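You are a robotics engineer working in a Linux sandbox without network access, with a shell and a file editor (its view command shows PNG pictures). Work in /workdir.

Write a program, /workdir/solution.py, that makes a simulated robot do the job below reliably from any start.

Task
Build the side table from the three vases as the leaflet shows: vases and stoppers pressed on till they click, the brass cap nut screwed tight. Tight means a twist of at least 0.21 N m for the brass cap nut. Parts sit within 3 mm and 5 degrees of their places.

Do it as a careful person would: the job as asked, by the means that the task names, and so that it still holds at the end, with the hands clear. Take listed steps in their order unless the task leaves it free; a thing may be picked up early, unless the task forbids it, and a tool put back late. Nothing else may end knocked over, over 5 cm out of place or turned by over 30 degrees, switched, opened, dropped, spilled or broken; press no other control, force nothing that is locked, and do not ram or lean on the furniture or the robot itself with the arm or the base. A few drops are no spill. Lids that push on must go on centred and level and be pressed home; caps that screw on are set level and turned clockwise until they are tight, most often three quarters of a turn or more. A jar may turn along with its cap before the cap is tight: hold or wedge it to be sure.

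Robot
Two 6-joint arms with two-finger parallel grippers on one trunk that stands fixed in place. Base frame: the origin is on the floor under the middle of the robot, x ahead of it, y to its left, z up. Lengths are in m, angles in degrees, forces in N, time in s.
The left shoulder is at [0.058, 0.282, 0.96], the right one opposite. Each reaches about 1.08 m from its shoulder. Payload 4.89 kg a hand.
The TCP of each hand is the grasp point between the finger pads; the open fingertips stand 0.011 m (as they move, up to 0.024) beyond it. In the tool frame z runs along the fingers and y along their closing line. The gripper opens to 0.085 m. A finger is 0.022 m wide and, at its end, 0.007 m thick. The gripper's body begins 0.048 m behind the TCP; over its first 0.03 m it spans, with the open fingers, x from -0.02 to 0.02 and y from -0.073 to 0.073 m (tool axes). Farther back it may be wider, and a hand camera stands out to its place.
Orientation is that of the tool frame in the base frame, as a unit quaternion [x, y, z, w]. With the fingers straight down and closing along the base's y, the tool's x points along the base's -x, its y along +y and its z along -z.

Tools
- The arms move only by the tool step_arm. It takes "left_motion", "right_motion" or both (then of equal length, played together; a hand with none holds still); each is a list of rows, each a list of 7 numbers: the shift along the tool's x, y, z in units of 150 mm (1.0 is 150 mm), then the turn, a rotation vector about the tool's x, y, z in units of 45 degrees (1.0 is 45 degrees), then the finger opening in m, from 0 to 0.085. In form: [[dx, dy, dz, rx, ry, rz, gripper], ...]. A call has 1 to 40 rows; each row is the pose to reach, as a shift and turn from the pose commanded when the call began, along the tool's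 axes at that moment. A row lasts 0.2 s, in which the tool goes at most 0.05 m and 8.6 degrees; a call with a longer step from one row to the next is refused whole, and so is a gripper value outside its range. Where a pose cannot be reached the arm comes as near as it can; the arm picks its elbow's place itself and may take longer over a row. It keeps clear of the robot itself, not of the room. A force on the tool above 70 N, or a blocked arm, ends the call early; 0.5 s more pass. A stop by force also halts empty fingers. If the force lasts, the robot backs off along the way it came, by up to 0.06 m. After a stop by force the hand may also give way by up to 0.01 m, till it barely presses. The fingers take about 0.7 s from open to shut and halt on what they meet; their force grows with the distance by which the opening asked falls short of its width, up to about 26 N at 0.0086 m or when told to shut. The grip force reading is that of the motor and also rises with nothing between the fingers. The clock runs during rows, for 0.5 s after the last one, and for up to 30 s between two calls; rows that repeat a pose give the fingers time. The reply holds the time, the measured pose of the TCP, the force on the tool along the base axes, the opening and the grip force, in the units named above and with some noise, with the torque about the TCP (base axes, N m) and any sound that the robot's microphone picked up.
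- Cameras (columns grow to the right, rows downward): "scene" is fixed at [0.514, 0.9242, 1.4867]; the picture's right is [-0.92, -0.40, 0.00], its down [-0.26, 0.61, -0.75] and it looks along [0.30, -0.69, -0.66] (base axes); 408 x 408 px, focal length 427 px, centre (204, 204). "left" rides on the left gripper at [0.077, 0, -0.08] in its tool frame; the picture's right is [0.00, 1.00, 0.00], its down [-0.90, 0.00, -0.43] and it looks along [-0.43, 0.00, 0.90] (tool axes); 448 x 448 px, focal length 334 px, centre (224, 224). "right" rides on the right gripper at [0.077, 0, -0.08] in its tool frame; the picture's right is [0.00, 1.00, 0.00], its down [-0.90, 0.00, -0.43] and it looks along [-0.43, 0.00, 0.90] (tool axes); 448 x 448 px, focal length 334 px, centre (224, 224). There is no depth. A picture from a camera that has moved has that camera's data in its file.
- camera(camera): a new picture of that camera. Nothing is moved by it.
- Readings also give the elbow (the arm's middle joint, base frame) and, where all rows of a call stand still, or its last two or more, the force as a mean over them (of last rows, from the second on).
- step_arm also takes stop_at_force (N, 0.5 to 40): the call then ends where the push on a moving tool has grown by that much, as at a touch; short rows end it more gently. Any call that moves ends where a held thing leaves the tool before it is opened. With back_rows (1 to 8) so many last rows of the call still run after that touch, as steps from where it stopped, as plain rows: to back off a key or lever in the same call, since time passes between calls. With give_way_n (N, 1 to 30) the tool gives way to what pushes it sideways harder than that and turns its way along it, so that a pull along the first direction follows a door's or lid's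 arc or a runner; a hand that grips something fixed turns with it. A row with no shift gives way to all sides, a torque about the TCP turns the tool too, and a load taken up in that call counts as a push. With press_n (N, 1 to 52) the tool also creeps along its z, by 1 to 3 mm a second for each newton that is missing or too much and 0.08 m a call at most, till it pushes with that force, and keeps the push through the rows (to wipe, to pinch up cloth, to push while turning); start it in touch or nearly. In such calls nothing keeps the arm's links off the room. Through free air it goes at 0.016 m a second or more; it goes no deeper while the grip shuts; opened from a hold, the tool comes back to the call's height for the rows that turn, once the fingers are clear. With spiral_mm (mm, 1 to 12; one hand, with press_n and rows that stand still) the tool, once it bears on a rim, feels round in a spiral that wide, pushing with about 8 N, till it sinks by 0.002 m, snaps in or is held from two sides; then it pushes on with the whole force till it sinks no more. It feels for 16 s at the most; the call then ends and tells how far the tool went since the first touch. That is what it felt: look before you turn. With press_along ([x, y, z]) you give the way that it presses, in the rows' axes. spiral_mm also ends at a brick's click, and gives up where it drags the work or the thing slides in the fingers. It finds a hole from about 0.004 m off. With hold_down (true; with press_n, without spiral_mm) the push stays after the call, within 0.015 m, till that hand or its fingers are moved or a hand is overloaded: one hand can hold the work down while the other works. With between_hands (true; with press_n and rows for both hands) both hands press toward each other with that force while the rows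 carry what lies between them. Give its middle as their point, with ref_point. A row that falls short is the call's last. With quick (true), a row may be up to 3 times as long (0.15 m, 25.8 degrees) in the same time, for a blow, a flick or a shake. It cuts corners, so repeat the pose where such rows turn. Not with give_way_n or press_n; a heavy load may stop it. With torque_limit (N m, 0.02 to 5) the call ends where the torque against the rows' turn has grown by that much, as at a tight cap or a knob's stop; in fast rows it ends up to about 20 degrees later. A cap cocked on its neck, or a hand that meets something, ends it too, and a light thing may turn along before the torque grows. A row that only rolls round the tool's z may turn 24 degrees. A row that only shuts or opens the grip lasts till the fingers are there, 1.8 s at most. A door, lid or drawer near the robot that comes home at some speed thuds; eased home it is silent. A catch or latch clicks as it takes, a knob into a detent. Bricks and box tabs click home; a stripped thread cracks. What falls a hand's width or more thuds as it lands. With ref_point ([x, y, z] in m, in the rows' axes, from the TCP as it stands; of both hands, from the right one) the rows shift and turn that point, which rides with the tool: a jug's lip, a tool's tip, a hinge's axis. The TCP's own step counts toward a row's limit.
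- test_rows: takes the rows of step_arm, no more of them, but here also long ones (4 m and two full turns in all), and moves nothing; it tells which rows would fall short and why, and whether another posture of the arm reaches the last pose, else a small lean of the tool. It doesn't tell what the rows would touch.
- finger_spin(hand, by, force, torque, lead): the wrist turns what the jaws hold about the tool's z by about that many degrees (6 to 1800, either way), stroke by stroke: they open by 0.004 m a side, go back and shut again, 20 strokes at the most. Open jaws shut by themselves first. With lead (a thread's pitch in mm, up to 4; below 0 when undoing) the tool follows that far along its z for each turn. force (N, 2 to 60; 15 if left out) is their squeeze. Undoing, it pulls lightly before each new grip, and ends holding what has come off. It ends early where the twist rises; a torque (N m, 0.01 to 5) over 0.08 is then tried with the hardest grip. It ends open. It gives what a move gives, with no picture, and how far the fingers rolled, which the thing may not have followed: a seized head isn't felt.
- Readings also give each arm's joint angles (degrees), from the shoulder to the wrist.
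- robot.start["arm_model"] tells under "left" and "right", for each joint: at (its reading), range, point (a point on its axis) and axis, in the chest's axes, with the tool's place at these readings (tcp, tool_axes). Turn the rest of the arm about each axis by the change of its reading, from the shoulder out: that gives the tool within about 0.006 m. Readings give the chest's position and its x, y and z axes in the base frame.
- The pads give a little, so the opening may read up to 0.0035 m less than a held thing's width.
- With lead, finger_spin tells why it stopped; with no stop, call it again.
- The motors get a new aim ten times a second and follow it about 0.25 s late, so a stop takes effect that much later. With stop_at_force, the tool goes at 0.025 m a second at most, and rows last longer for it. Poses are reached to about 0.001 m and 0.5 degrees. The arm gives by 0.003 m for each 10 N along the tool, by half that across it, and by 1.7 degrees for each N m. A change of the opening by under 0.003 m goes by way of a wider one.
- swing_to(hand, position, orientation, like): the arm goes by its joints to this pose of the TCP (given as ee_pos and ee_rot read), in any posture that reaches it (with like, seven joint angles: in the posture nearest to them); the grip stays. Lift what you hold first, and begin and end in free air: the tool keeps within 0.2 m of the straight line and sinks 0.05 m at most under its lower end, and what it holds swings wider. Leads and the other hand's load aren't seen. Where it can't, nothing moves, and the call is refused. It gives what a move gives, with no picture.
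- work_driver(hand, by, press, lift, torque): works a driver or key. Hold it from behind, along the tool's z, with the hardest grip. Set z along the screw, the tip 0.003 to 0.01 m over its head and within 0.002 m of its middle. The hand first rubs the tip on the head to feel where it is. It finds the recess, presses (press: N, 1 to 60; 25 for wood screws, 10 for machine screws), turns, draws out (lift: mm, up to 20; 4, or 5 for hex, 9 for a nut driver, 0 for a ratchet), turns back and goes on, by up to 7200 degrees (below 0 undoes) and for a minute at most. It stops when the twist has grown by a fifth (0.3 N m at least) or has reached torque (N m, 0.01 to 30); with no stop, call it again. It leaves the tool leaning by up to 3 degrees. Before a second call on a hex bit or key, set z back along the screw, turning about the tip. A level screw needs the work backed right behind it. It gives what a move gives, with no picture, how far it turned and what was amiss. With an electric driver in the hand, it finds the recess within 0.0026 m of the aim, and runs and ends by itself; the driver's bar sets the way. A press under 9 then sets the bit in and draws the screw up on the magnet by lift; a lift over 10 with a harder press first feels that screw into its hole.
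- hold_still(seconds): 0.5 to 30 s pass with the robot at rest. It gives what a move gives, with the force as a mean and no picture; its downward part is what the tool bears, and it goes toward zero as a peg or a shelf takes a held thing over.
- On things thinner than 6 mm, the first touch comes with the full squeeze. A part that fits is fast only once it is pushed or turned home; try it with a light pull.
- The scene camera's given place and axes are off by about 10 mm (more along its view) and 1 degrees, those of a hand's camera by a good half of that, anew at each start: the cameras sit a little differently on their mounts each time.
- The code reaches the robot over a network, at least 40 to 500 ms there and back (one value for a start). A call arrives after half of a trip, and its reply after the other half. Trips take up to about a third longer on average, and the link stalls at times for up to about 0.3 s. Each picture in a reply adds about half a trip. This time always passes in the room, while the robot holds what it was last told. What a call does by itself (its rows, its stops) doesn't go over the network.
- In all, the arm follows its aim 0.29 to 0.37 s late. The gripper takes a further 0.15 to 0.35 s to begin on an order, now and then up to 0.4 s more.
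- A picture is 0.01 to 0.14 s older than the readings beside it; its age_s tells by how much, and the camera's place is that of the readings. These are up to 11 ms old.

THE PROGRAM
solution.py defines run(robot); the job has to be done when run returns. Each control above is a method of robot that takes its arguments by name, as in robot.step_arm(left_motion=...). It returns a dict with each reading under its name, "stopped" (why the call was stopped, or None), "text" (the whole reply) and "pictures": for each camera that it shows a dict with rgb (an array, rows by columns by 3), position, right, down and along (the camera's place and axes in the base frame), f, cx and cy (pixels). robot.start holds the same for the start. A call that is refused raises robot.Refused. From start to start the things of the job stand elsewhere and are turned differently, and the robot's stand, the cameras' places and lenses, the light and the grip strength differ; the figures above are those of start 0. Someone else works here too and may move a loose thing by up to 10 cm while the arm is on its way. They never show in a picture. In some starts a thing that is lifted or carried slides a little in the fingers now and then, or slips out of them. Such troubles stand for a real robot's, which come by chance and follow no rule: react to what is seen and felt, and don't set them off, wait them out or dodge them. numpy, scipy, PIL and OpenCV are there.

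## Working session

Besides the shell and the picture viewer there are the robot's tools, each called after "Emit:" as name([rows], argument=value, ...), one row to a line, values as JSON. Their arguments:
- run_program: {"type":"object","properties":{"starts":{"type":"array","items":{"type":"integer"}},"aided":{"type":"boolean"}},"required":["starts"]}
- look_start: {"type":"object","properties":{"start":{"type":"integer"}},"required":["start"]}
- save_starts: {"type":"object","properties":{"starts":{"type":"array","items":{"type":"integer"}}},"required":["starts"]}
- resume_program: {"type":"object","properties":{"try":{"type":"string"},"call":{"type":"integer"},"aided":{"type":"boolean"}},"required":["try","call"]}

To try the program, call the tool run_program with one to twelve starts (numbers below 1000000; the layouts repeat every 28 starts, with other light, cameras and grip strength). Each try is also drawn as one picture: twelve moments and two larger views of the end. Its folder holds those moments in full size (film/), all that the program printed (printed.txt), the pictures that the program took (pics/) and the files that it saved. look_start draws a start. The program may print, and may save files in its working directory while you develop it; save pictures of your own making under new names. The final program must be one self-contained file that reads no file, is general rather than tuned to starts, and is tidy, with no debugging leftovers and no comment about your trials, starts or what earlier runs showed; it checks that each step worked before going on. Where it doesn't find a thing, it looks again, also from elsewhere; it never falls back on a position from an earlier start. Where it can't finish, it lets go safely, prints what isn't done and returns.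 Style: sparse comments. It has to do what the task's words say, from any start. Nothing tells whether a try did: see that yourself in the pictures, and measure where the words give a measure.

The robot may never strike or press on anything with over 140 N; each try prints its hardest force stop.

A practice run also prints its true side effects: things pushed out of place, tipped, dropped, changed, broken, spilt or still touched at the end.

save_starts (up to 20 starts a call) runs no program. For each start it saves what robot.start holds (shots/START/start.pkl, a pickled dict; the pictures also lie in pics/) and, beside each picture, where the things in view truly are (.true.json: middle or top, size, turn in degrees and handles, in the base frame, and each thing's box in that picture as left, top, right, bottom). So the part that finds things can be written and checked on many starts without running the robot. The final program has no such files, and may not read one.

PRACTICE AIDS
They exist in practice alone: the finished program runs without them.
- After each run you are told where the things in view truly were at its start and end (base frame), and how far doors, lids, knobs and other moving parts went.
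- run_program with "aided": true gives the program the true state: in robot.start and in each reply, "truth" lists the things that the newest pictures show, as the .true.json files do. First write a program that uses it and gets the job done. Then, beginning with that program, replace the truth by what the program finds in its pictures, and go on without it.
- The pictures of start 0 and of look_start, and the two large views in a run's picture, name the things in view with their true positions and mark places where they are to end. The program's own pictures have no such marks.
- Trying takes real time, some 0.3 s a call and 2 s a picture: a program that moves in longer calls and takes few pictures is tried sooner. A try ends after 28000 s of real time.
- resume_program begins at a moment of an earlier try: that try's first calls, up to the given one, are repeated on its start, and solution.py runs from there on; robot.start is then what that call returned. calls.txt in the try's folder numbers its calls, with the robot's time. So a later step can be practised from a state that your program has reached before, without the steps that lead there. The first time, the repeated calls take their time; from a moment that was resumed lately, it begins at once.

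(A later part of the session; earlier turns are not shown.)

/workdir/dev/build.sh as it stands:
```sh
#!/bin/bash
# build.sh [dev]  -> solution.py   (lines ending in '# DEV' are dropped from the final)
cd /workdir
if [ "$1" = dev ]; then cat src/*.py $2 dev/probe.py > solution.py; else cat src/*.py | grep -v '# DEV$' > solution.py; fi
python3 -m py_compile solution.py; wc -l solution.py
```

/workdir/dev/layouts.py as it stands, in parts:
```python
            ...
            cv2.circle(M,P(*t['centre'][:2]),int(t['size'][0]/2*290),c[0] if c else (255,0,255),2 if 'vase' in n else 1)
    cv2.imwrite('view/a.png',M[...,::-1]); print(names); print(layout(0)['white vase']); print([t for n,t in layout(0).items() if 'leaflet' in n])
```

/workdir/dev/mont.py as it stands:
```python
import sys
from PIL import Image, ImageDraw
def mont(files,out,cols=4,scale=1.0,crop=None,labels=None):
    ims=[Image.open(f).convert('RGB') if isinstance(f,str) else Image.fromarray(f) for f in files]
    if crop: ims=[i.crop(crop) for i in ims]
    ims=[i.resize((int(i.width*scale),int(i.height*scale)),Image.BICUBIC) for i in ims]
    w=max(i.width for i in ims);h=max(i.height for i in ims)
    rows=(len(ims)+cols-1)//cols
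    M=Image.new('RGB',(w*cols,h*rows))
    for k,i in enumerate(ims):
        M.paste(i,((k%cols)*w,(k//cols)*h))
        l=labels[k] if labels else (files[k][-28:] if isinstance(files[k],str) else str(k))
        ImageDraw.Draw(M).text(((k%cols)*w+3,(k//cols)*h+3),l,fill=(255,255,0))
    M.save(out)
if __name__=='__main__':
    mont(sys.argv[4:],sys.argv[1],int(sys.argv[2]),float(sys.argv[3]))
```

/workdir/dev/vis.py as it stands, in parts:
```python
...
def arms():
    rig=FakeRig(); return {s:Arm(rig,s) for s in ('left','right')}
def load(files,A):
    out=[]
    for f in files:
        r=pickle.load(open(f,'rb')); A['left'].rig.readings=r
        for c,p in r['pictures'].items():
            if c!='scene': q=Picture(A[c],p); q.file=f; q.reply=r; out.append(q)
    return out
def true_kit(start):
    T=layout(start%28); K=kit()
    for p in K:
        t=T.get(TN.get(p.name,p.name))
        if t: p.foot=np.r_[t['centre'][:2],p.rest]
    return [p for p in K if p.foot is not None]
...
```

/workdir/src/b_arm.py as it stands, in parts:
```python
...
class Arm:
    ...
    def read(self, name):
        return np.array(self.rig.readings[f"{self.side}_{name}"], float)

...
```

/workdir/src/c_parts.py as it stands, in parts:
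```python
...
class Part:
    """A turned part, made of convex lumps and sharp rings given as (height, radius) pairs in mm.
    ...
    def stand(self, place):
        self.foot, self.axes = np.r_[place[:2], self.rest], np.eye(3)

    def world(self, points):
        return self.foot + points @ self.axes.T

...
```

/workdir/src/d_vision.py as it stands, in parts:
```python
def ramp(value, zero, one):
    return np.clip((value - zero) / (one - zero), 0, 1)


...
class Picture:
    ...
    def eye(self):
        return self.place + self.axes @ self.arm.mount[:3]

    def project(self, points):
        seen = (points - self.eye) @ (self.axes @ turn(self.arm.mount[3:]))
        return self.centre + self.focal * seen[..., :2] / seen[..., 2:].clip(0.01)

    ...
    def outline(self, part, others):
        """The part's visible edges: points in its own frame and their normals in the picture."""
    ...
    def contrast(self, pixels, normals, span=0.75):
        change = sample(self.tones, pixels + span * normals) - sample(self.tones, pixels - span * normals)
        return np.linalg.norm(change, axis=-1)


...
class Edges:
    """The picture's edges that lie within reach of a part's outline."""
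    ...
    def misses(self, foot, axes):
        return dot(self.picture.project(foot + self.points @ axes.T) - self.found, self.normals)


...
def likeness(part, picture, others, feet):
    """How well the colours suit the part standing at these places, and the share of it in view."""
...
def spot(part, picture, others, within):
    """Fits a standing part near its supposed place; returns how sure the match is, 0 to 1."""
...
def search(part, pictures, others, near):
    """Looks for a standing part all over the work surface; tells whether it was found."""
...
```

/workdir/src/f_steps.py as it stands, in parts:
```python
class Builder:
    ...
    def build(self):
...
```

```bash
cd /workdir; d=$(ls -d runs/* | tail -1); grep '#' $d/log.txt | cut -c1-200 | head -90
```

```text
   # oak top [0.7528 0.4915 0.791 ] [np.float64(0.8845046832924026), np.float64(1.0)]
   # oak top [0.7815 0.2071 0.7896] [np.float64(0.3353904730783491), np.float64(0.13622334013757456), np.float64(0.3230534508833833)]
   # oak top [0.5585 0.4998 0.79  ] [np.float64(0.0)]
   # oak top [0.7528 0.4915 0.791 ] [np.float64(0.8844826590340464), np.float64(1.0)]
   # oak top [0.7942 0.2218 0.7917] [np.float64(0.34846118659568354), np.float64(0.27723508403420166), np.float64(0.3851523187092165)]
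   # oak top [1.1516 0.6146 0.791 ] [np.float64(0.2726974327205801)]
   # oak top [0.7828 0.2145 0.7904] [np.float64(0.3202703761720871), np.float64(0.15830774207277007), np.float64(0.3392930196222384)]
   # base [0.7969 0.2117 0.7428] [np.float64(1.0), np.float64(1.0), np.float64(1.0)]
   # base [0.589  0.4855 0.7396] [np.float64(0.00961823776076179), np.float64(0.0)]
   # base [1.0681 0.2193 0.7395] [np.float64(0.07898176115641478)]
   # base [0.7969 0.2117 0.7428] [np.float64(1.0), np.float64(1.0), np.float64(1.0)]
   # base [1.223  0.6185 0.7411] [np.float64(0.48194404569815574)]
   # base [1.0563 0.168  0.74  ] [np.float64(0.11609530060068284), np.float64(0.0)]
   # base [0.7969 0.2117 0.7428] [np.float64(1.0), np.float64(1.0), np.float64(1.0)]
   # base [0.9257 0.2741 0.7401] [np.float64(0.03462028380011067), np.float64(0.10995039551871391), np.float64(0.1910287313825866)]
   # white vase [0.9701 0.3238 0.7391] [np.float64(0.1826948677614803), np.float64(0.18093355640825312), np.float64(0.13341612991004748), np.float64(0.16341225591279201), np.float64(0.0286024868419199
   # white vase [0.9417 0.4159 0.7401] [np.float64(0.07382904377096591), np.float64(0.14520283409497023), np.float64(0.0579194018980774), np.float64(0.1985752298506504), np.float64(0.02368037481211707
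   # white vase [0.946  0.2301 0.7404] [np.float64(0.03356891288608242), np.float64(0.0), np.float64(0.0), np.float64(0.059548837561185994), np.float64(0.0), np.float64(0.04010750292349917)]
   # white vase [0.933  0.0278 0.7292] [np.float64(0.38434419241610074), np.float64(0.27686235804646553), np.float64(0.7136615547545282), np.float64(0.22083884557963382), np.float64(0.3012788588314826
   # white vase [ 0.6226 -0.0464  0.7356] [np.float64(0.07656537817738114), np.float64(0.07614052870016592), np.float64(0.04953311349502203), np.float64(0.06945352241005043), np.float64(0.242121135778
   # white vase [0.9337 0.012  0.7421] [np.float64(0.9603221556666374), np.float64(0.9499145591560798), np.float64(0.767313951469407), np.float64(0.7199629117597168), np.float64(0.8073112917360816), n
   # white vase [0.958  0.3172 0.7362] [np.float64(0.1520686866212928), np.float64(0.1729229963931938), np.float64(0.14307079165858397), np.float64(0.17177138515525095), np.float64(0.12897208695536416
   # white vase [1.0056 0.1819 0.741 ] [np.float64(0.11992723544628953), np.float64(0.0), np.float64(0.13304716074177514), np.float64(0.10304498353283188)]
   # white vase [0.9337 0.012  0.7421] [np.float64(0.9596901893293796), np.float64(0.949855502270445), np.float64(0.7665272874061472), np.float64(0.696797290492486), np.float64(0.8081985107306123), np
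   # white vase [0.9826 0.2623 0.7407] [np.float64(0.05272003283911264), np.float64(0.374750848834144), np.float64(0.03117830554881241), np.float64(0.0), np.float64(0.04945998780875297)]
   # white vase [ 0.6834 -0.0521  0.7531] [np.float64(0.06024422668534239), np.float64(0.04474996307015252), np.float64(0.05045382246511946), np.float64(0.06170289706143777), np.float64(0.053403190701
   # white vase [1.1289 0.2562 0.744 ] [np.float64(0.07036093967917367), np.float64(0.10552116801129793), np.float64(0.15507448664794546), np.float64(0.21733410577555184)]
   # white vase [0.9248 0.3095 0.7398] [np.float64(0.036346233447841006), np.float64(0.10806462342756594), np.float64(0.13707885678798484), np.float64(0.09381176741303651), np.float64(0.00564403916243
   # white vase [1.1273 0.4169 0.7411] [np.float64(0.04630019706440405), np.float64(0.1366922581667028), np.float64(0.098838917208756)]
   # white vase [1.089  0.5409 0.7371] [np.float64(0.18722335655754763), np.float64(0.10930332221183278)]
   # white vase [1.0014 0.3328 0.7374] [np.float64(0.13703608196372022), np.float64(0.17760960160536163), np.float64(0.3083885359851501), np.float64(0.16935815401114943), np.float64(0.1315192167166920
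   # white vase [0.992  0.4177 0.74  ] [np.float64(0.2356350448859545), np.float64(0.07477716348885287), np.float64(0.2888508218180807), np.float64(0.06749893795083177), np.float64(0.13210267148443397
   # white vase [0.9266 0.0273 0.7307] [np.float64(0.5366374495240638), np.float64(0.9499819308896608), np.float64(0.7682189429030286), np.float64(0.4472189178601842), np.float64(0.13565641027471184),
   # white vase [0.9383 0.0147 0.736 ] [np.float64(0.02200760969196219), np.float64(0.18390350699727256), np.float64(0.10598335157503634), np.float64(0.557066430900369), np.float64(0.1040363560111941)
   # white vase [0.9702 0.3237 0.7391] [np.float64(0.18038600139678726), np.float64(0.12941877972763738), np.float64(0.16282353177063838), np.float64(0.1654268086148231), np.float64(0.1051307344038718
   # white vase [1.0549 0.1847 0.7404] [np.float64(0.20863037426916217), np.float64(0.1643295514199333), np.float64(0.10267852027530638)]
   # white vase [1.094  0.4095 0.7386] [np.float64(0.26817921545152495), np.float64(0.020337221638286277), np.float64(0.10000578113863363)]
   # white vase [0.9264 0.0272 0.731 ] [np.float64(0.5081211833168369), np.float64(0.9500032784063605), np.float64(0.28509652463511564), np.float64(0.7001602384825875), np.float64(0.8071468109389833),
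   # white vase [0.9341 0.0116 0.7414] [np.float64(0.9604475885072937), np.float64(0.10799147070609487), np.float64(0.21872389753169594), np.float64(0.14818807956227953), np.float64(0.0582887259135490
   # white vase [1.1429 0.0357 0.7458] [np.float64(0.0), np.float64(0.0), np.float64(0.07123276948705183), np.float64(0.03300640203535975)]
   # white vase [0.9265 0.0273 0.7309] [np.float64(0.949844892643675), np.float64(0.7781449938162781), np.float64(0.7192432515606045), np.float64(0.8070308395965652), np.float64(0.8257356036623695), n
   # white vase [0.9262 0.31   0.7382] [np.float64(0.04211798332913398), np.float64(0.11078659760615232), np.float64(0.14745222626648916), np.float64(0.10078535358267625), np.float64(0.005512498677940
   # white vase [0.5591 0.2052 0.7402] [np.float64(0.0), np.float64(0.0)]
   # white vase [1.0876 0.2256 0.7394] [np.float64(0.1660856634682887), np.float64(0.1005530530054022), np.float64(0.05692005724738927), np.float64(0.15830761262347767)]
   # white vase [1.1105 0.019  0.7404] [np.float64(0.0), np.float64(0.0), np.float64(0.013636786909716321), np.float64(0.058941035092733345)]
   # white vase [0.9265 0.0273 0.7309] [np.float64(0.9497384523289113), np.float64(0.7834229424960986), np.float64(0.7244426777410571), np.float64(0.8076926038154214), np.float64(0.8239981882411116), 
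   # white vase [0.9527 0.1923 0.739 ] [np.float64(0.0), np.float64(0.0), np.float64(0.07302131748939368), np.float64(0.17892342612837678), np.float64(0.0), np.float64(0.22196859334761662)]
   # white vase [ 0.6226 -0.0464  0.7356] [np.float64(0.07547492787218628), np.float64(0.08294196448795862), np.float64(0.033458773416344866), np.float64(0.06711966302311902), np.float64(0.24232647908
   # teal vase [ 0.9213 -0.151   0.7303] [np.float64(0.8812521537825403), np.float64(0.46214467713103174), np.float64(0.8692077485091189), np.float64(0.774229574057668), np.float64(0.8949913995584224)
   # teal vase [ 0.711  -0.0646  0.737 ] [np.float64(0.17985787656881602), np.float64(0.09251661660669856), np.float64(0.05305898958248032), np.float64(0.0), np.float64(0.058742746398116275), np.float
   # teal vase [ 0.9334 -0.1765  0.7424] [np.float64(0.09457849321846386), np.float64(0.06353280241465153), np.float64(0.10128142229039049), np.float64(0.10549297720403777)]
   # teal vase [ 0.9212 -0.1509  0.7304] [np.float64(0.8826417133586593), np.float64(0.46876212084607655), np.float64(0.8738060630579414), np.float64(0.7756678583412557), np.float64(0.9018415004258895
   # teal vase [1.1756 0.6178 0.7415] [np.float64(0.0), np.float64(0.07014841863175299)]
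   # teal vase [1.0662 0.6034 0.7417] [np.float64(0.0)]
   # teal vase [1.0977 0.5879 0.7404] [np.float64(0.013354784913708076), np.float64(0.0)]
   # teal vase [ 0.9128 -0.1383  0.73  ] [np.float64(0.8830816089521027), np.float64(0.46527183808389205), np.float64(0.8680150284131333), np.float64(0.4740427404602858), np.float64(0.3360243025710676
   # teal vase [ 0.9257 -0.1514  0.735 ] [np.float64(0.16256799754843682), np.float64(0.30351597804755304), np.float64(0.7754957286744543), np.float64(0.31893626903496414)]
   # teal vase [ 1.0672 -0.1865  0.74  ] [np.float64(0.019222880394196475), np.float64(0.022154892792257644), np.float64(0.04473399261239094)]
   # teal vase [ 0.962  -0.1485  0.7382] [np.float64(0.07724698973477605), np.float64(0.17265894427916914), np.float64(0.030608733611169062), np.float64(0.0963185789895921)]
   # teal vase [ 1.0061 -0.2074  0.7402] [np.float64(0.022671826517547188), np.float64(0.0), np.float64(0.04588347716545116)]
   # teal vase [ 0.7273 -0.1248  0.7538] [np.float64(0.03898204452342159), np.float64(0.12019355100988863), np.float64(0.07605454978449074), np.float64(0.13070665719044555), np.float64(0.0456406348196
   # teal vase [ 0.9213 -0.151   0.7303] [np.float64(0.8852498353503022), np.float64(0.4639888022742768), np.float64(0.8712269343084954), np.float64(0.775348316989761), np.float64(0.8956834809624504)]
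   # teal vase [ 0.7273 -0.1248  0.7538] [np.float64(0.06304165382809267), np.float64(0.12418248176945171), np.float64(0.07909562053983771), np.float64(0.13089149265936087), np.float64(0.0295216328389
   # teal vase [ 0.9724 -0.1725  0.739 ] [np.float64(0.065735338101698), np.float64(0.05863528518784845), np.float64(0.11006271797321407), np.float64(0.02273354767073804)]
   # yellow vase [0.6084 0.081  0.7376] [np.float64(0.03071760538972559), np.float64(0.0496560446673709)]
   # yellow vase [0.7625 0.0456 0.7307] [np.float64(0.4648741926722534), np.float64(0.920217118807762), np.float64(0.8524869998930501), np.float64(0.8732855884601862), np.float64(0.9090496603079387), 
   # yellow vase [ 0.6348 -0.1692  0.74  ] [np.float64(0.06621463268935547), np.float64(0.09660714408845658), np.float64(0.04971778352437413), np.float64(0.0469391364439694)]
   # yellow vase [0.716  0.0344 0.7407] [np.float64(0.0), np.float64(0.07324553026539041), np.float64(0.0300993490913362), np.float64(0.05542940810271086), np.float64(0.007929219367947396)]
   # yellow vase [0.7625 0.0455 0.7308] [np.float64(0.9347638698677462), np.float64(0.8531799351705154), np.float64(0.867715857913491), np.float64(0.9088197402094363), np.float64(0.6996973795054686)]
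   # yellow vase [0.6084 0.081  0.7376] [np.float64(0.03715914808971192), np.float64(0.05027698006900576)]
   # yellow vase [0.7674 0.0316 0.7415] [np.float64(0.9415218017287412), np.float64(0.931943881117318), np.float64(0.8515140155809794), np.float64(0.8667916717415141), np.float64(0.9089072278462509), 
   # yellow vase [ 0.6414 -0.1642  0.7406] [np.float64(0.0657315119781663), np.float64(0.07984697841207464), np.float64(0.05137915289126231), np.float64(0.045900349359848894)]
   # yellow vase [1.1731 0.3239 0.7402] [np.float64(0.0), np.float64(0.1445909481660713), np.float64(0.0)]
   # yellow vase [1.053  0.3974 0.7395] [np.float64(0.010345684291545459), np.float64(0.0), np.float64(0.0)]
   # yellow vase [0.7625 0.0456 0.7306] [np.float64(0.4001403284952117), np.float64(0.9356490705977912), np.float64(0.8527412448418711), np.float64(0.12273064967044392), np.float64(0.13365287267411194
   # yellow vase [0.7342 0.1019 0.7406] [np.float64(0.0), np.float64(0.0)]
   # yellow vase [1.1668 0.4637 0.7405] [np.float64(0.0), np.float64(0.0), np.float64(0.048187001902452606)]
   # yellow vase [1.0877 0.4998 0.7399] [np.float64(0.0), np.float64(0.0), np.float64(0.0)]
   # yellow vase [0.7625 0.0456 0.7307] [np.float64(0.9192938359925097), np.float64(0.8523551059307753), np.float64(0.8701063884935119), np.float64(0.908716681875643), np.float64(0.7012711372115236)]
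   # yellow vase [0.8325 0.0664 0.738 ] [np.float64(0.0), np.float64(0.04616911484023292), np.float64(0.02214716060498588), np.float64(0.09953335709460846), np.float64(0.0), np.float64(0.1011978638290
   # yellow vase [ 0.6371 -0.1626  0.7405] [np.float64(0.06952891629516585), np.float64(0.09556081365638384), np.float64(0.07336444442505136)]
   # yellow vase [0.7625 0.0455 0.7308] [np.float64(0.9298809535008831), np.float64(0.8537279645891654), np.float64(0.8727127795120214), np.float64(0.9088293392691633), np.float64(0.7006356932068881)]
   # yellow vase [0.6239 0.0351 0.7397] [np.float64(0.03731386970156075), np.float64(0.03595889798239395), np.float64(0.08437804099070431), np.float64(0.0895010021820381)]
   # yellow vase [ 0.6326 -0.2006  0.736 ] [np.float64(0.03525439945315621), np.float64(0.03779430727667142), np.float64(0.07406298623460457)]
   # yellow vase [0.8393 0.0375 0.7404] [np.float64(0.0), np.float64(0.0), np.float64(0.0495565326890453), np.float64(0.0), np.float64(0.07395140975853699), np.float64(0.0)]
   # yellow vase [0.6255 0.0448 0.7396] [np.float64(0.0151946745370752), np.float64(0.013560300255020337), np.float64(0.014734271549610881)]
   # teal stopper [ 0.7397 -0.0794  0.7383] [np.float64(0.8664483945620688), np.float64(1.0), np.float64(0.901495350258691), np.float64(0.8511643026181916), np.float64(0.9136203514106238), np.float64(
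   # teal stopper [ 0.8713 -0.1379  0.7403] [np.float64(0.419285737511848), np.float64(0.15247498690060102), np.float64(0.20135351763671133), np.float64(0.0)]
   # teal stopper [1.068  0.5039 0.739 ] [np.float64(0.0), np.float64(0.0), np.float64(0.0), np.float64(0.0)]
   # teal stopper [ 0.7397 -0.0794  0.7382] [np.float64(0.888284611074548), np.float64(1.0), np.float64(0.8975906008627357), np.float64(0.844662821269021), np.float64(0.9138694774748674), np.float64(1
```

```bash
cd /workdir && sed -i '/note(part.name, fits/d' src/d_vision.py
cat > dev/log.sh <<'E'
#!/bin/bash
# log.sh [rundir] [pattern]
cd /workdir; d=${1:-$(ls -d runs/* | tail -1)}; grep '#' $d/log.txt | grep -v float64 | grep -E "${2:-.}" | sed 's/^ *# //; s/stopper/st/; s/yellow/y/; s/white/w/; s/teal/t/; s/(.err., //; s/  */ /g' | sed -E 's/(\.[0-9]{4})[0-9]+/\1/g' | cut -c1-${3:-170}
E
chmod +x dev/log.sh; dev/log.sh "" . 600
```

```text
calibrated 0.1890 [array([ 0.0053, -0.0013, 0.0007, 0.0045, 0.004 , 0.0024]), array([-0.004 , 0.0035, -0.0114, -0.0027, -0.0046, 0.0042])] [[0.2, -0.5, 0.0], 0, -86.0), ('err', [-0.2, 0.2, 0.0], 0, -76.0), ('err', [-0.4, -0.1, 0.5], 0, -124.0), ('err', [0.1, 0.0, -0.2], 0, 43.0), ('err', [0.1, 0.9, 0.5], 0, 78.0), ('err', [0.4, 0.5, -0.4], 0, -90.0), ('err', [0.4, 1.0, 0.5], 0, 6.0), ('err', [-0.1, -0.6, 0.0], 0, -90.0), ('err', [-0.4, 0.0, 0.5], 0, 119.0)]
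plan w vase 0.5 right (45, -180) None
spot w vase 0.67 [0.1, 0.5, 0.5], 0, -76.0)
spot w vase 0.63 [-0.2, 0.3, 0.8], 0, -76.0)
spot w vase 0.47 [-0.3, 0.4, 0.9], 0, -76.0)
TROUBLE it is not where it was
plan w vase 0.7 right (45, -180) None
spot w vase 0.72 [-0.1, 0.1, 0.5], 0, -76.0)
spot w vase 0.65 [-0.1, 0.3, 0.8], 0, -76.0)
spot w vase 0.43 [-0.4, 0.2, 0.9], 0, -76.0)
TROUBLE it is not where it was
plan w vase 0.7 right (45, -180) None
spot w vase 0.71 [0.1, 0.3, 0.5], 0, -76.0)
spot w vase 0.72 [-0.3, 0.5, 0.9], 0, -76.0)
spot w vase 0.61 [-0.4, 0.5, 0.8], 0, -76.0)
hold w vase 0.8 moved [-0.1314 0.0477 1.6942] tilt [-0.2463 -0.2571] [-0.3, 0.1, 1.2], 0, -61.0)
tower 0.96 [0.3, -0.4, -0.1], 0, -86.0) [0.7943 0.2186 0.7679]
hold w vase 0.73 moved [-0.0308 -0.4527 -0.0781] tilt [0.2569 0.2713] [-0.9, 0.2, 1.1], 0, -62.0)
pressed snap 0.0015 [-0.3, -0.1, 1.5], 0, -61.0)
plan w st 1.7 right (45, -180) None
spot w st 0.98 [-0.6, 0.0, 0.6], 0, -124.0)
spot w st 0.92 [-0.4, 0.0, 0.5], 0, -124.0)
spot w st 0.93 [-0.1, -0.0, 0.2], 0, -124.0)
spot w st 0.95 [-0.2, 0.0, 0.2], 0, -124.0)
hold w st 0.88 moved [ 0.9148 -0.2541 -0.6778] tilt [-0.8978 0.1444] [0.5, 0.3, -1.0], 1, -112.0)
tower 0.91 [-0.3, -0.2, 0.1], 0, -86.0) [0.7938 0.2188 0.9001]
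hold w st 0.93 moved [-0.0475 0.1309 0.3506] tilt [ 0.0322 -0.0038] [-0.0, 1.0, -0.1], 1, -112.0)
pressed snap -0.0001 [0.2, 1.1, -0.6], 0, -112.0)
plan t vase 0.5 right (45, -180) None
spot t vase 0.72 [0.2, -0.4, -0.2], 0, 43.0)
spot t vase 0.67 [0.3, -0.0, -0.0], 0, 43.0)
spot t vase 0.7 [-0.0, 0.0, 0.3], 0, 43.0)
spot t vase 0.72 [0.2, -0.1, 0.3], 0, 43.0)
hold t vase 0.8 moved [0.2287 0.4619 1.288 ] tilt [-0.2004 0.1746] [-0.4, -0.0, 0.8], 0, 67.0)
tower 0.92 [0.1, 0.6, 0.0], 0, -86.0) [0.7942 0.2186 0.912 ]
hold t vase 0.8 moved [ 0.9373 -0.2044 -0.9201] tilt [-0.8726 0.1425] [-0.2, 0.2, 0.8], 0, 67.0)
pressed snap 0.0007 [-0.9, 0.6, 0.6], 0, 67.0)
plan t st 2.1 right (45, -180) None
spot t st 0.96 [0.2, 0.8, 0.6], 0, 78.0)
spot t st 0.93 [0.3, 0.5, 0.5], 0, 78.0)
spot t st 0.82 [-0.0, 0.8, 0.9], 0, 78.0)
spot t st 0.83 [0.3, 0.4, 0.3], 0, 78.0)
hold t st 0.77 moved [ 0.9916 1.1604 -0.4038] tilt [-1.0949 -0.2252] [1.0, 0.1, -0.9], 0, 95.0)
tower 0.94 [0.2, 0.7, 0.1], 0, -86.0) [0.7942 0.2188 1.0297]
hold t st 0.89 moved [-0.6829 0.0831 -0.5766] tilt [-0.058 -0.094] [0.6, 0.4, -1.2], 1, 95.0)
pressed snap -0.0009 [0.1, 0.6, -0.7], 0, 95.0)
plan y vase 1.9 right (45, 180) None
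spot y vase 0.93 [0.3, 0.1, -0.4], 0, -90.0)
spot y vase 0.88 [0.2, 0.4, -0.2], 0, -90.0)
spot y vase 0.73 [0.2, 0.6, 0.1], 0, -90.0)
hold y vase 0.85 moved [0.4281 0.6627 1.2669] tilt [-0.5958 -0.6813] [0.3, 0.2, 1.3], 0, -81.0)
tower 0.93 [-0.1, 0.4, 0.0], 0, -86.0) [0.7939 0.2184 1.0416]
hold y vase 0.68 moved [-0.2257 0.2798 -1.0201] tilt [-0.0524 0.253 ] [-0.2, 0.8, -0.4], 1, -81.0)
pressed snap 0.0006 [-1.0, 0.4, -0.1], 0, -80.0)
plan y st 3.2 right (45, 180) None
spot y st 0.89 [0.0, 0.7, 0.5], 0, 6.0)
spot y st 0.87 [-0.1, 0.7, 0.5], 0, 6.0)
spot y st 0.93 [-0.1, 0.7, 0.5], 0, 6.0)
spot y st 0.91 [-0.0, 0.7, 0.6], 0, 6.0)
hold y st 0.97 moved [0.6173 1.0655 0.2957] tilt [-0.8078 -0.8322] [-0.3, 0.3, 0.3], 0, 35.0)
tower 0.94 [-0.4, 0.6, 0.1], 0, -86.0) [0.7937 0.2186 1.1449]
hold y st 0.84 moved [ 0.6587 0.8528 -3.2863] tilt [-0.4931 -0.241 ] [0.5, 0.9, -3.2], 2, 35.0)
hold y st 0.86 moved [-0.0547 0.2676 0.0346] tilt [-0.1884 0.0447] [0.2, 0.7, -2.5], 2, 34.0)
pressed snap -0.0023 [0.5, 0.5, -3.0], 0, 35.0)
spot oak top 0.81 [-0.5, 0.1, -0.0], 0, -90.0)
spot oak top 0.82 [-0.5, 0.1, -0.0], 0, -90.0)
spot oak top 0.77 [-0.4, 0.0, -0.0], 0, -90.0)
tower 0.74 [0.0, 0.7, -0.0], 0, -86.0) [0.794 0.2189 1.1568]
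hold oak top 0.91 moved [ 0.3852 0.65 -0.7858] tilt [ 2.8178 -1.863 ] [0.4, 0.5, -0.3], 3, -105.0)
hold oak top 0.91 moved [ 0.0081 -0.2104 -0.0805] tilt [0.1379 0.2577] [0.3, 0.4, 0.2], 1, -105.0)
hold oak top 0.89 moved [ 0.0381 0.3549 -0.1287] tilt [-0.3718 -0.3295] [-0.6, 0.2, 0.1], 0, -105.0)
top 0.0003 [-0.6, 0.2, 0.1], 0, -105.0)
plan cap nut 15.8 left (15, 0) None
spot cap nut 0.77 [-0.5, -0.7, 0.5], 0, 119.0)
spot cap nut 0.61 [-0.5, -0.6, 0.5], 0, 119.0)
spot cap nut 0.45 [-1.9, 0.1, 0.4], 0, 119.0)
TROUBLE it is not where it was
plan cap nut 15.8 left (15, 0) None
spot cap nut 0.75 [-0.4, -0.5, 0.5], 0, 119.0)
spot cap nut 0.59 [-0.5, -0.3, 0.5], 0, 119.0)
spot cap nut 0.48 [-1.8, 0.2, 0.3], 0, 119.0)
TROUBLE it is not where it was
plan cap nut 15.8 left (15, 0) None
spot cap nut 0.75 [-0.5, -0.5, 0.5], 0, 119.0)
spot cap nut 0.6 [-0.7, -0.4, 0.5], 0, 119.0)
spot cap nut 0.45 [-2.5, 0.3, 0.4], 0, 119.0)
TROUBLE it is not where it was
plan cap nut 15.8 left (15, 0) None
spot cap nut 0.76 [-0.7, -0.3, 0.5], 0, 119.0)
spot cap nut 0.61 [-0.1, -0.4, 0.5], 0, 119.0)
spot cap nut 0.44 [-2.0, 0.2, 0.4], 0, 119.0)
TROUBLE it is not where it was
plan cap nut 15.8 left (15, 0) None
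spot cap nut 0.75 [-0.5, -0.7, 0.5], 0, 119.0)
spot cap nut 0.61 [-0.4, -0.5, 0.5], 0, 119.0)
spot cap nut 0.43 [-2.1, 0.1, 0.4], 0, 119.0)
TROUBLE it is not where it was
cpu 58.8693
```

```bash
cd /workdir && cat >> dev/vis.py <<'E'
def edgeview(q,p,others,s=2,crop=(84,168,364,448)):
    im=cv2.resize((q.rgb*255).clip(0,255).astype(np.uint8),None,fx=s,fy=s,interpolation=cv2.INTER_CUBIC)
    for f in q.fingers: cv2.polylines(im,[cv2.convexHull(((q.project(f)+.5)*s).astype(np.int32))],True,(0,80,255))
    e=Edges(q,p,others,2); hit=e.weights*ramp(np.abs(e.misses(p.foot,p.axes)),1.4,.7)
    for (u,v),h in zip((q.project(p.world(e.points))+.5)*s-.5,hit): im[int(v):int(v)+2,int(u):int(u)+2]=(0,255,0) if h>.5 else (255,0,0)
    return im[crop[1]*s:crop[3]*s,crop[0]*s:crop[2]*s]
def shots_before(d,pat):
    out=[];last=[]
    for l in open(d+'/log.txt'):
        if ' camera ' in l: last.append('%s/shot%03d.pkl'%(d,int(l.split()[0])))
        if '#' in l and re.search(pat,l): out.append(last[-1])
    return out
E
cat > /tmp/m.py <<'E'
exec(open('dev/vis.py').read())
d='runs/018_start2'; A=arms(); A['left'].mount=np.array([ 0.0053, -0.0013, 0.0007, 0.0045, 0.004 , 0.0024]); A['right'].mount=np.array([-0.004 , 0.0035, -0.0114, -0.0027, -0.0046, 0.0042])
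K=true_kit(2); ims=[]
for p,pat in ((K[1],'spot white vase'),(K[8],'spot cap nut')):
    for q in load(shots_before(d,pat)[:3],A):
        print(spot(p,q,[],.012),likeness(p,q,[],p.foot)); ims.append(edgeview(q,p,[],crop=(84,168,364,448) if p is K[1] else (84,90,364,370)))
mont(ims,'view/a.png',3)
E
python3 /tmp/m.py
```

```text
0.6703211430053041 (np.float32(0.893274), np.float32(1.0))
0.7215854344362215 (np.float32(0.42264163), np.float32(1.0))
0.5274674043028595 (np.float32(0.29973277), np.float32(1.0))
0.7691508844581016 (np.float32(0.88210344), np.float32(1.0))
0.6051805435401048 (np.float32(0.852757), np.float32(1.0))
0.4560671849281312 (np.float32(0.8288782), np.float32(1.0))
```

View /workdir/view/a.png

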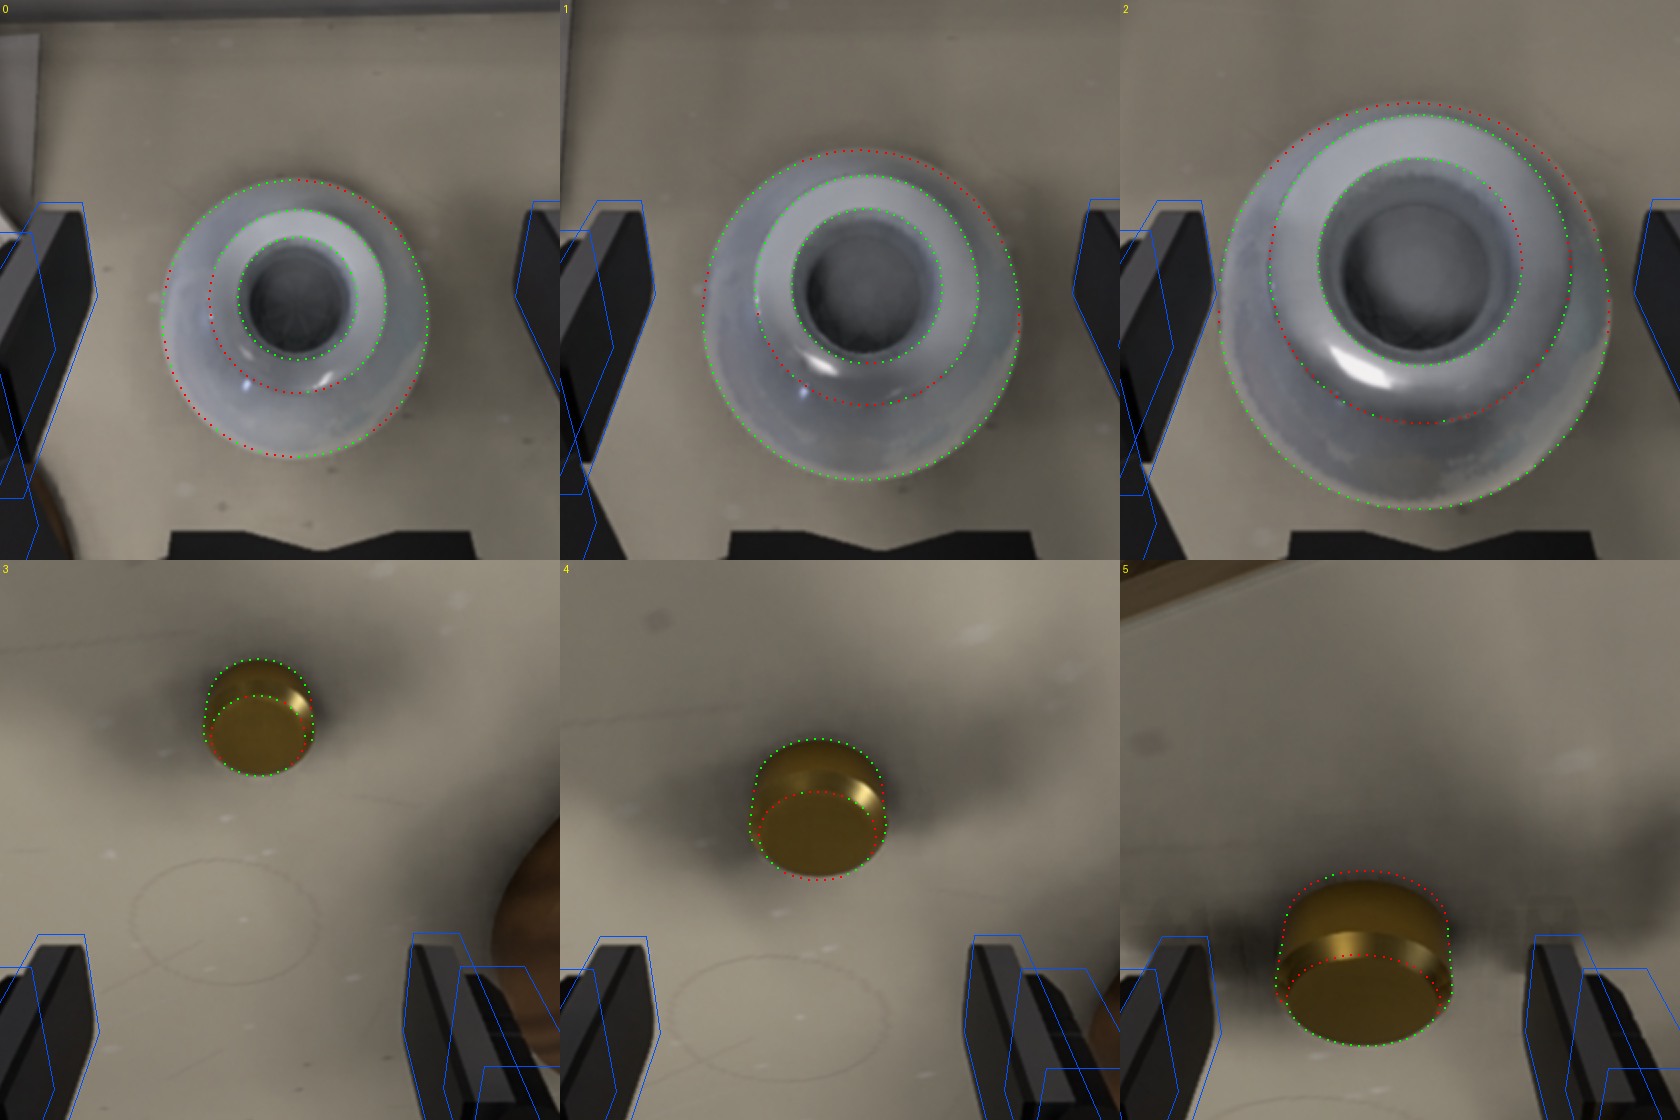

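```bash
cd /workdir && cat > /tmp/m.py <<'E'
exec(open('dev/vis.py').read())
from scipy.optimize import minimize
d='runs/018_start2'; A=arms(); A['left'].mount=np.array([ 0.0053, -0.0013, 0.0007, 0.0045, 0.004 , 0.0024]); A['right'].mount=np.array([-0.004 , 0.0035, -0.0114, -0.0027, -0.0046, 0.0042])
P=load(shots_before(d,'spot cap nut')[:3],A)
def mk(v): 
    p=Part('n','yellow',[[(0,v[2]-v[6]),(v[6],v[2]),(v[3],v[2]),(v[4],v[5])],[(v[3],v[2])],[(v[4],v[5])]],17); p.stand(v[:2]/1000+[.645,.066]); return p
def f(v):
    p=mk(v); s=0
    for q in P:
        pts,n=q.outline(p,[]); c=q.contrast(q.project(p.world(pts)),n); s-=(c/(c+8)).mean()
    return s
for x0 in ([0,-.3,15.8,13.5,16.3,13,.3],[-.5,-.3,16,13,16,13,.8]):
    x0=np.array(x0); o=minimize(f,x0,method='Nelder-Mead',options=dict(initial_simplex=np.r_[[x0],x0+.4*np.eye(7)],maxfev=900)); print(o.x,o.fun)
p=mk(o.x); mont([edgeview(q,p,[],4,(154,y,294,y+130)) for q,y in zip(P,(110,150,230))],'view/a.png',3)
E
python3 /tmp/m.py
```

```text
[-0.39 -0.65 16.04 13.05 16.1  13.04  1.17] -1.2210545539855957
[-0.32 -0.7  16.04 12.97 16.06 13.1   1.1 ] -1.2246952056884766
```

View /workdir/view/a.png

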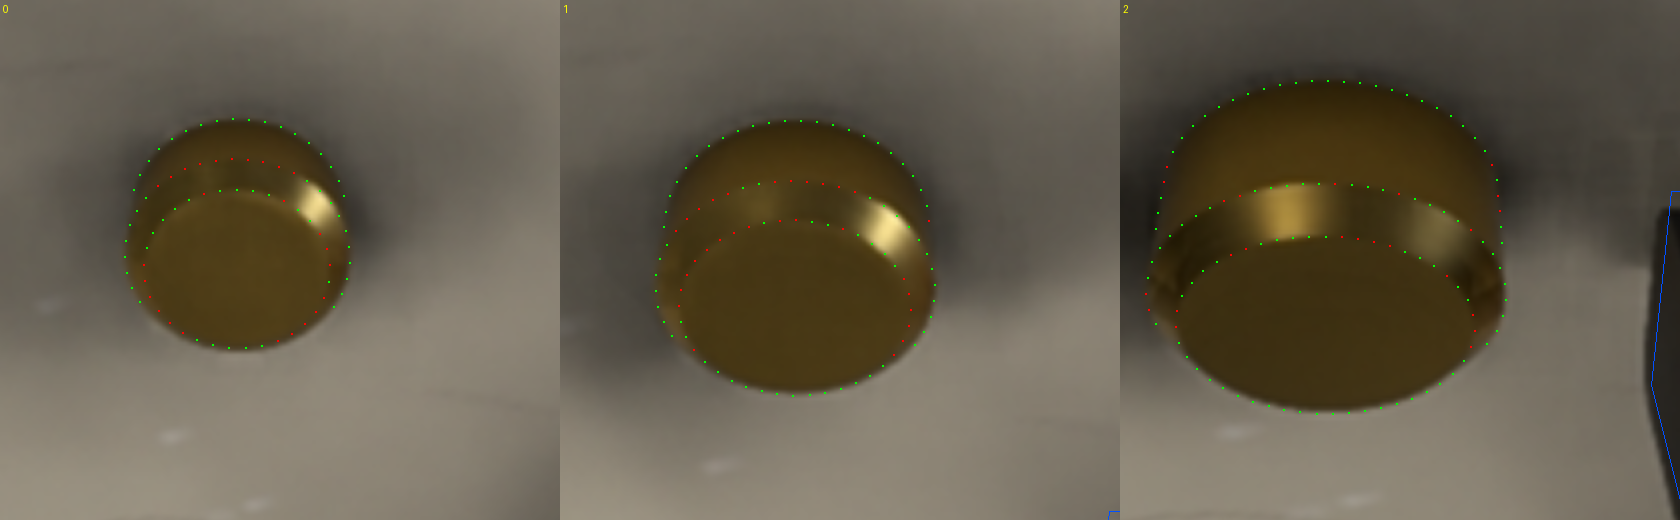

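```bash
cd /workdir; wc -l src/*.py dev/*; cat dev/build.sh dev/log.sh dev/probe.py
```

```text
   46 src/a_head.py
  173 src/b_arm.py
   66 src/c_parts.py
  244 src/d_vision.py
  156 src/e_plan.py
  368 src/f_steps.py
   95 dev/base.py
    5 dev/build.sh
    1 dev/last.sh
   27 dev/layouts.py
    3 dev/log.sh
   16 dev/mont.py
   20 dev/plantest.py
   37 dev/probe.py
   21 dev/rect.py
   16 dev/selfcol.py
   66 dev/shapefit.py
   24 dev/survey.py
   43 dev/vis.py
 1427 total
#!/bin/bash
# build.sh [dev]  -> solution.py   (lines ending in '# DEV' are dropped from the final)
cd /workdir
if [ "$1" = dev ]; then cat src/*.py $2 dev/probe.py > solution.py; else cat src/*.py | grep -v '# DEV$' > solution.py; fi
python3 -m py_compile solution.py; wc -l solution.py
#!/bin/bash
# log.sh [rundir] [pattern]
cd /workdir; d=${1:-$(ls -d runs/* | tail -1)}; grep '#' $d/log.txt | grep -v float64 | grep -E "${2:-.}" | sed 's/^ *# //; s/stopper/st/; s/yellow/y/; s/white/w/; s/teal/t/; s/(.err., //; s/  */ /g' | sed -E 's/(\.[0-9]{4})[0-9]+/\1/g' | cut -c1-${3:-170}
import pickle as _pk, zlib as _zl, time as _tm
np.set_printoptions(suppress=True, precision=4, linewidth=200)
class _Spy:
    def __init__(s, robot):
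        s._r = robot; s.start = robot.start; s.Refused = robot.Refused; s.n = 0; s.last = {}; s.truth = {}; s.d = 'left'
        s.f = open('log.txt', 'w'); s.keep('start', {}, robot.start)
    def keep(s, name, kw, r):
        r = {**{k: v for k, v in s.last.items() if k.startswith(('left_', 'right_', 'clock'))}, **r}; s.last = r
        if r['pictures']:
            _pk.dump(r, open('shot%03d.pkl' % s.n, 'wb'))
        s.truth = {**getattr(s, 'truth', {}), **{t['name']: t for t in r.get('truth', [])}}
        d = 'left' if 'left_motion' in kw or 'left' in (kw.get('hand'), kw.get('camera')) else 'right'
        if name == 'hold_still': d = s.d
        s.d = d
        o = {k: (len(v) if 'motion' in k else v) for k, v in kw.items() if k not in ('ref_point', 'position', 'orientation', 'like')}
        x = {k: str(v)[:150] for k, v in r.items() if not k.startswith(('left_', 'right_', 'chest', 'stopped')) and 'joints allow' not in k and k not in ('text', 'pictures', 'truth', 'clock', 'arm_model')}
        print(s.n, r['clock'], name, o, r[d + '_ee_pos'], 'F', r[d + '_force'], 'T', r[d + '_torque'], 'w', r[d + '_grip_width'], (r['stopped'] or '')[:90], x or '', file=s.f, flush=True)
    def __getattr__(s, name):
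        def call(**kw):
            r = getattr(s._r, name)(**kw); s.n += 1; s.keep(name, kw, r); return r
        return call
def note(*a):
    print('   #', *a, file=_spy.f, flush=True)
def true(name):
    t = _spy.truth.get(name)
    return (t['centre'], t['tilt'], t['foot_top_z'][0]) if t else ''
_run = run
def run(robot):
    global _spy
    _spy = _Spy(robot); t = _tm.process_time()
    _run(_spy)
    note('cpu', _tm.process_time() - t)
def off(p):
    t = _spy.truth.get({'base': 'round table base', 'oak top': 'oak table top', 'cap nut': 'brass cap nut'}.get(p.name, p.name))
    if not t: return np.round(p.foot, 4).tolist()
    h = 0.046 if p.name == 'base' else max(l[:, 0].max() for l in p.lumps)
    return 'err', np.round((p.world(h / 2 * UP) - t['centre']) * 1000, 1).tolist(), t['tilt'], t['yaw']
```

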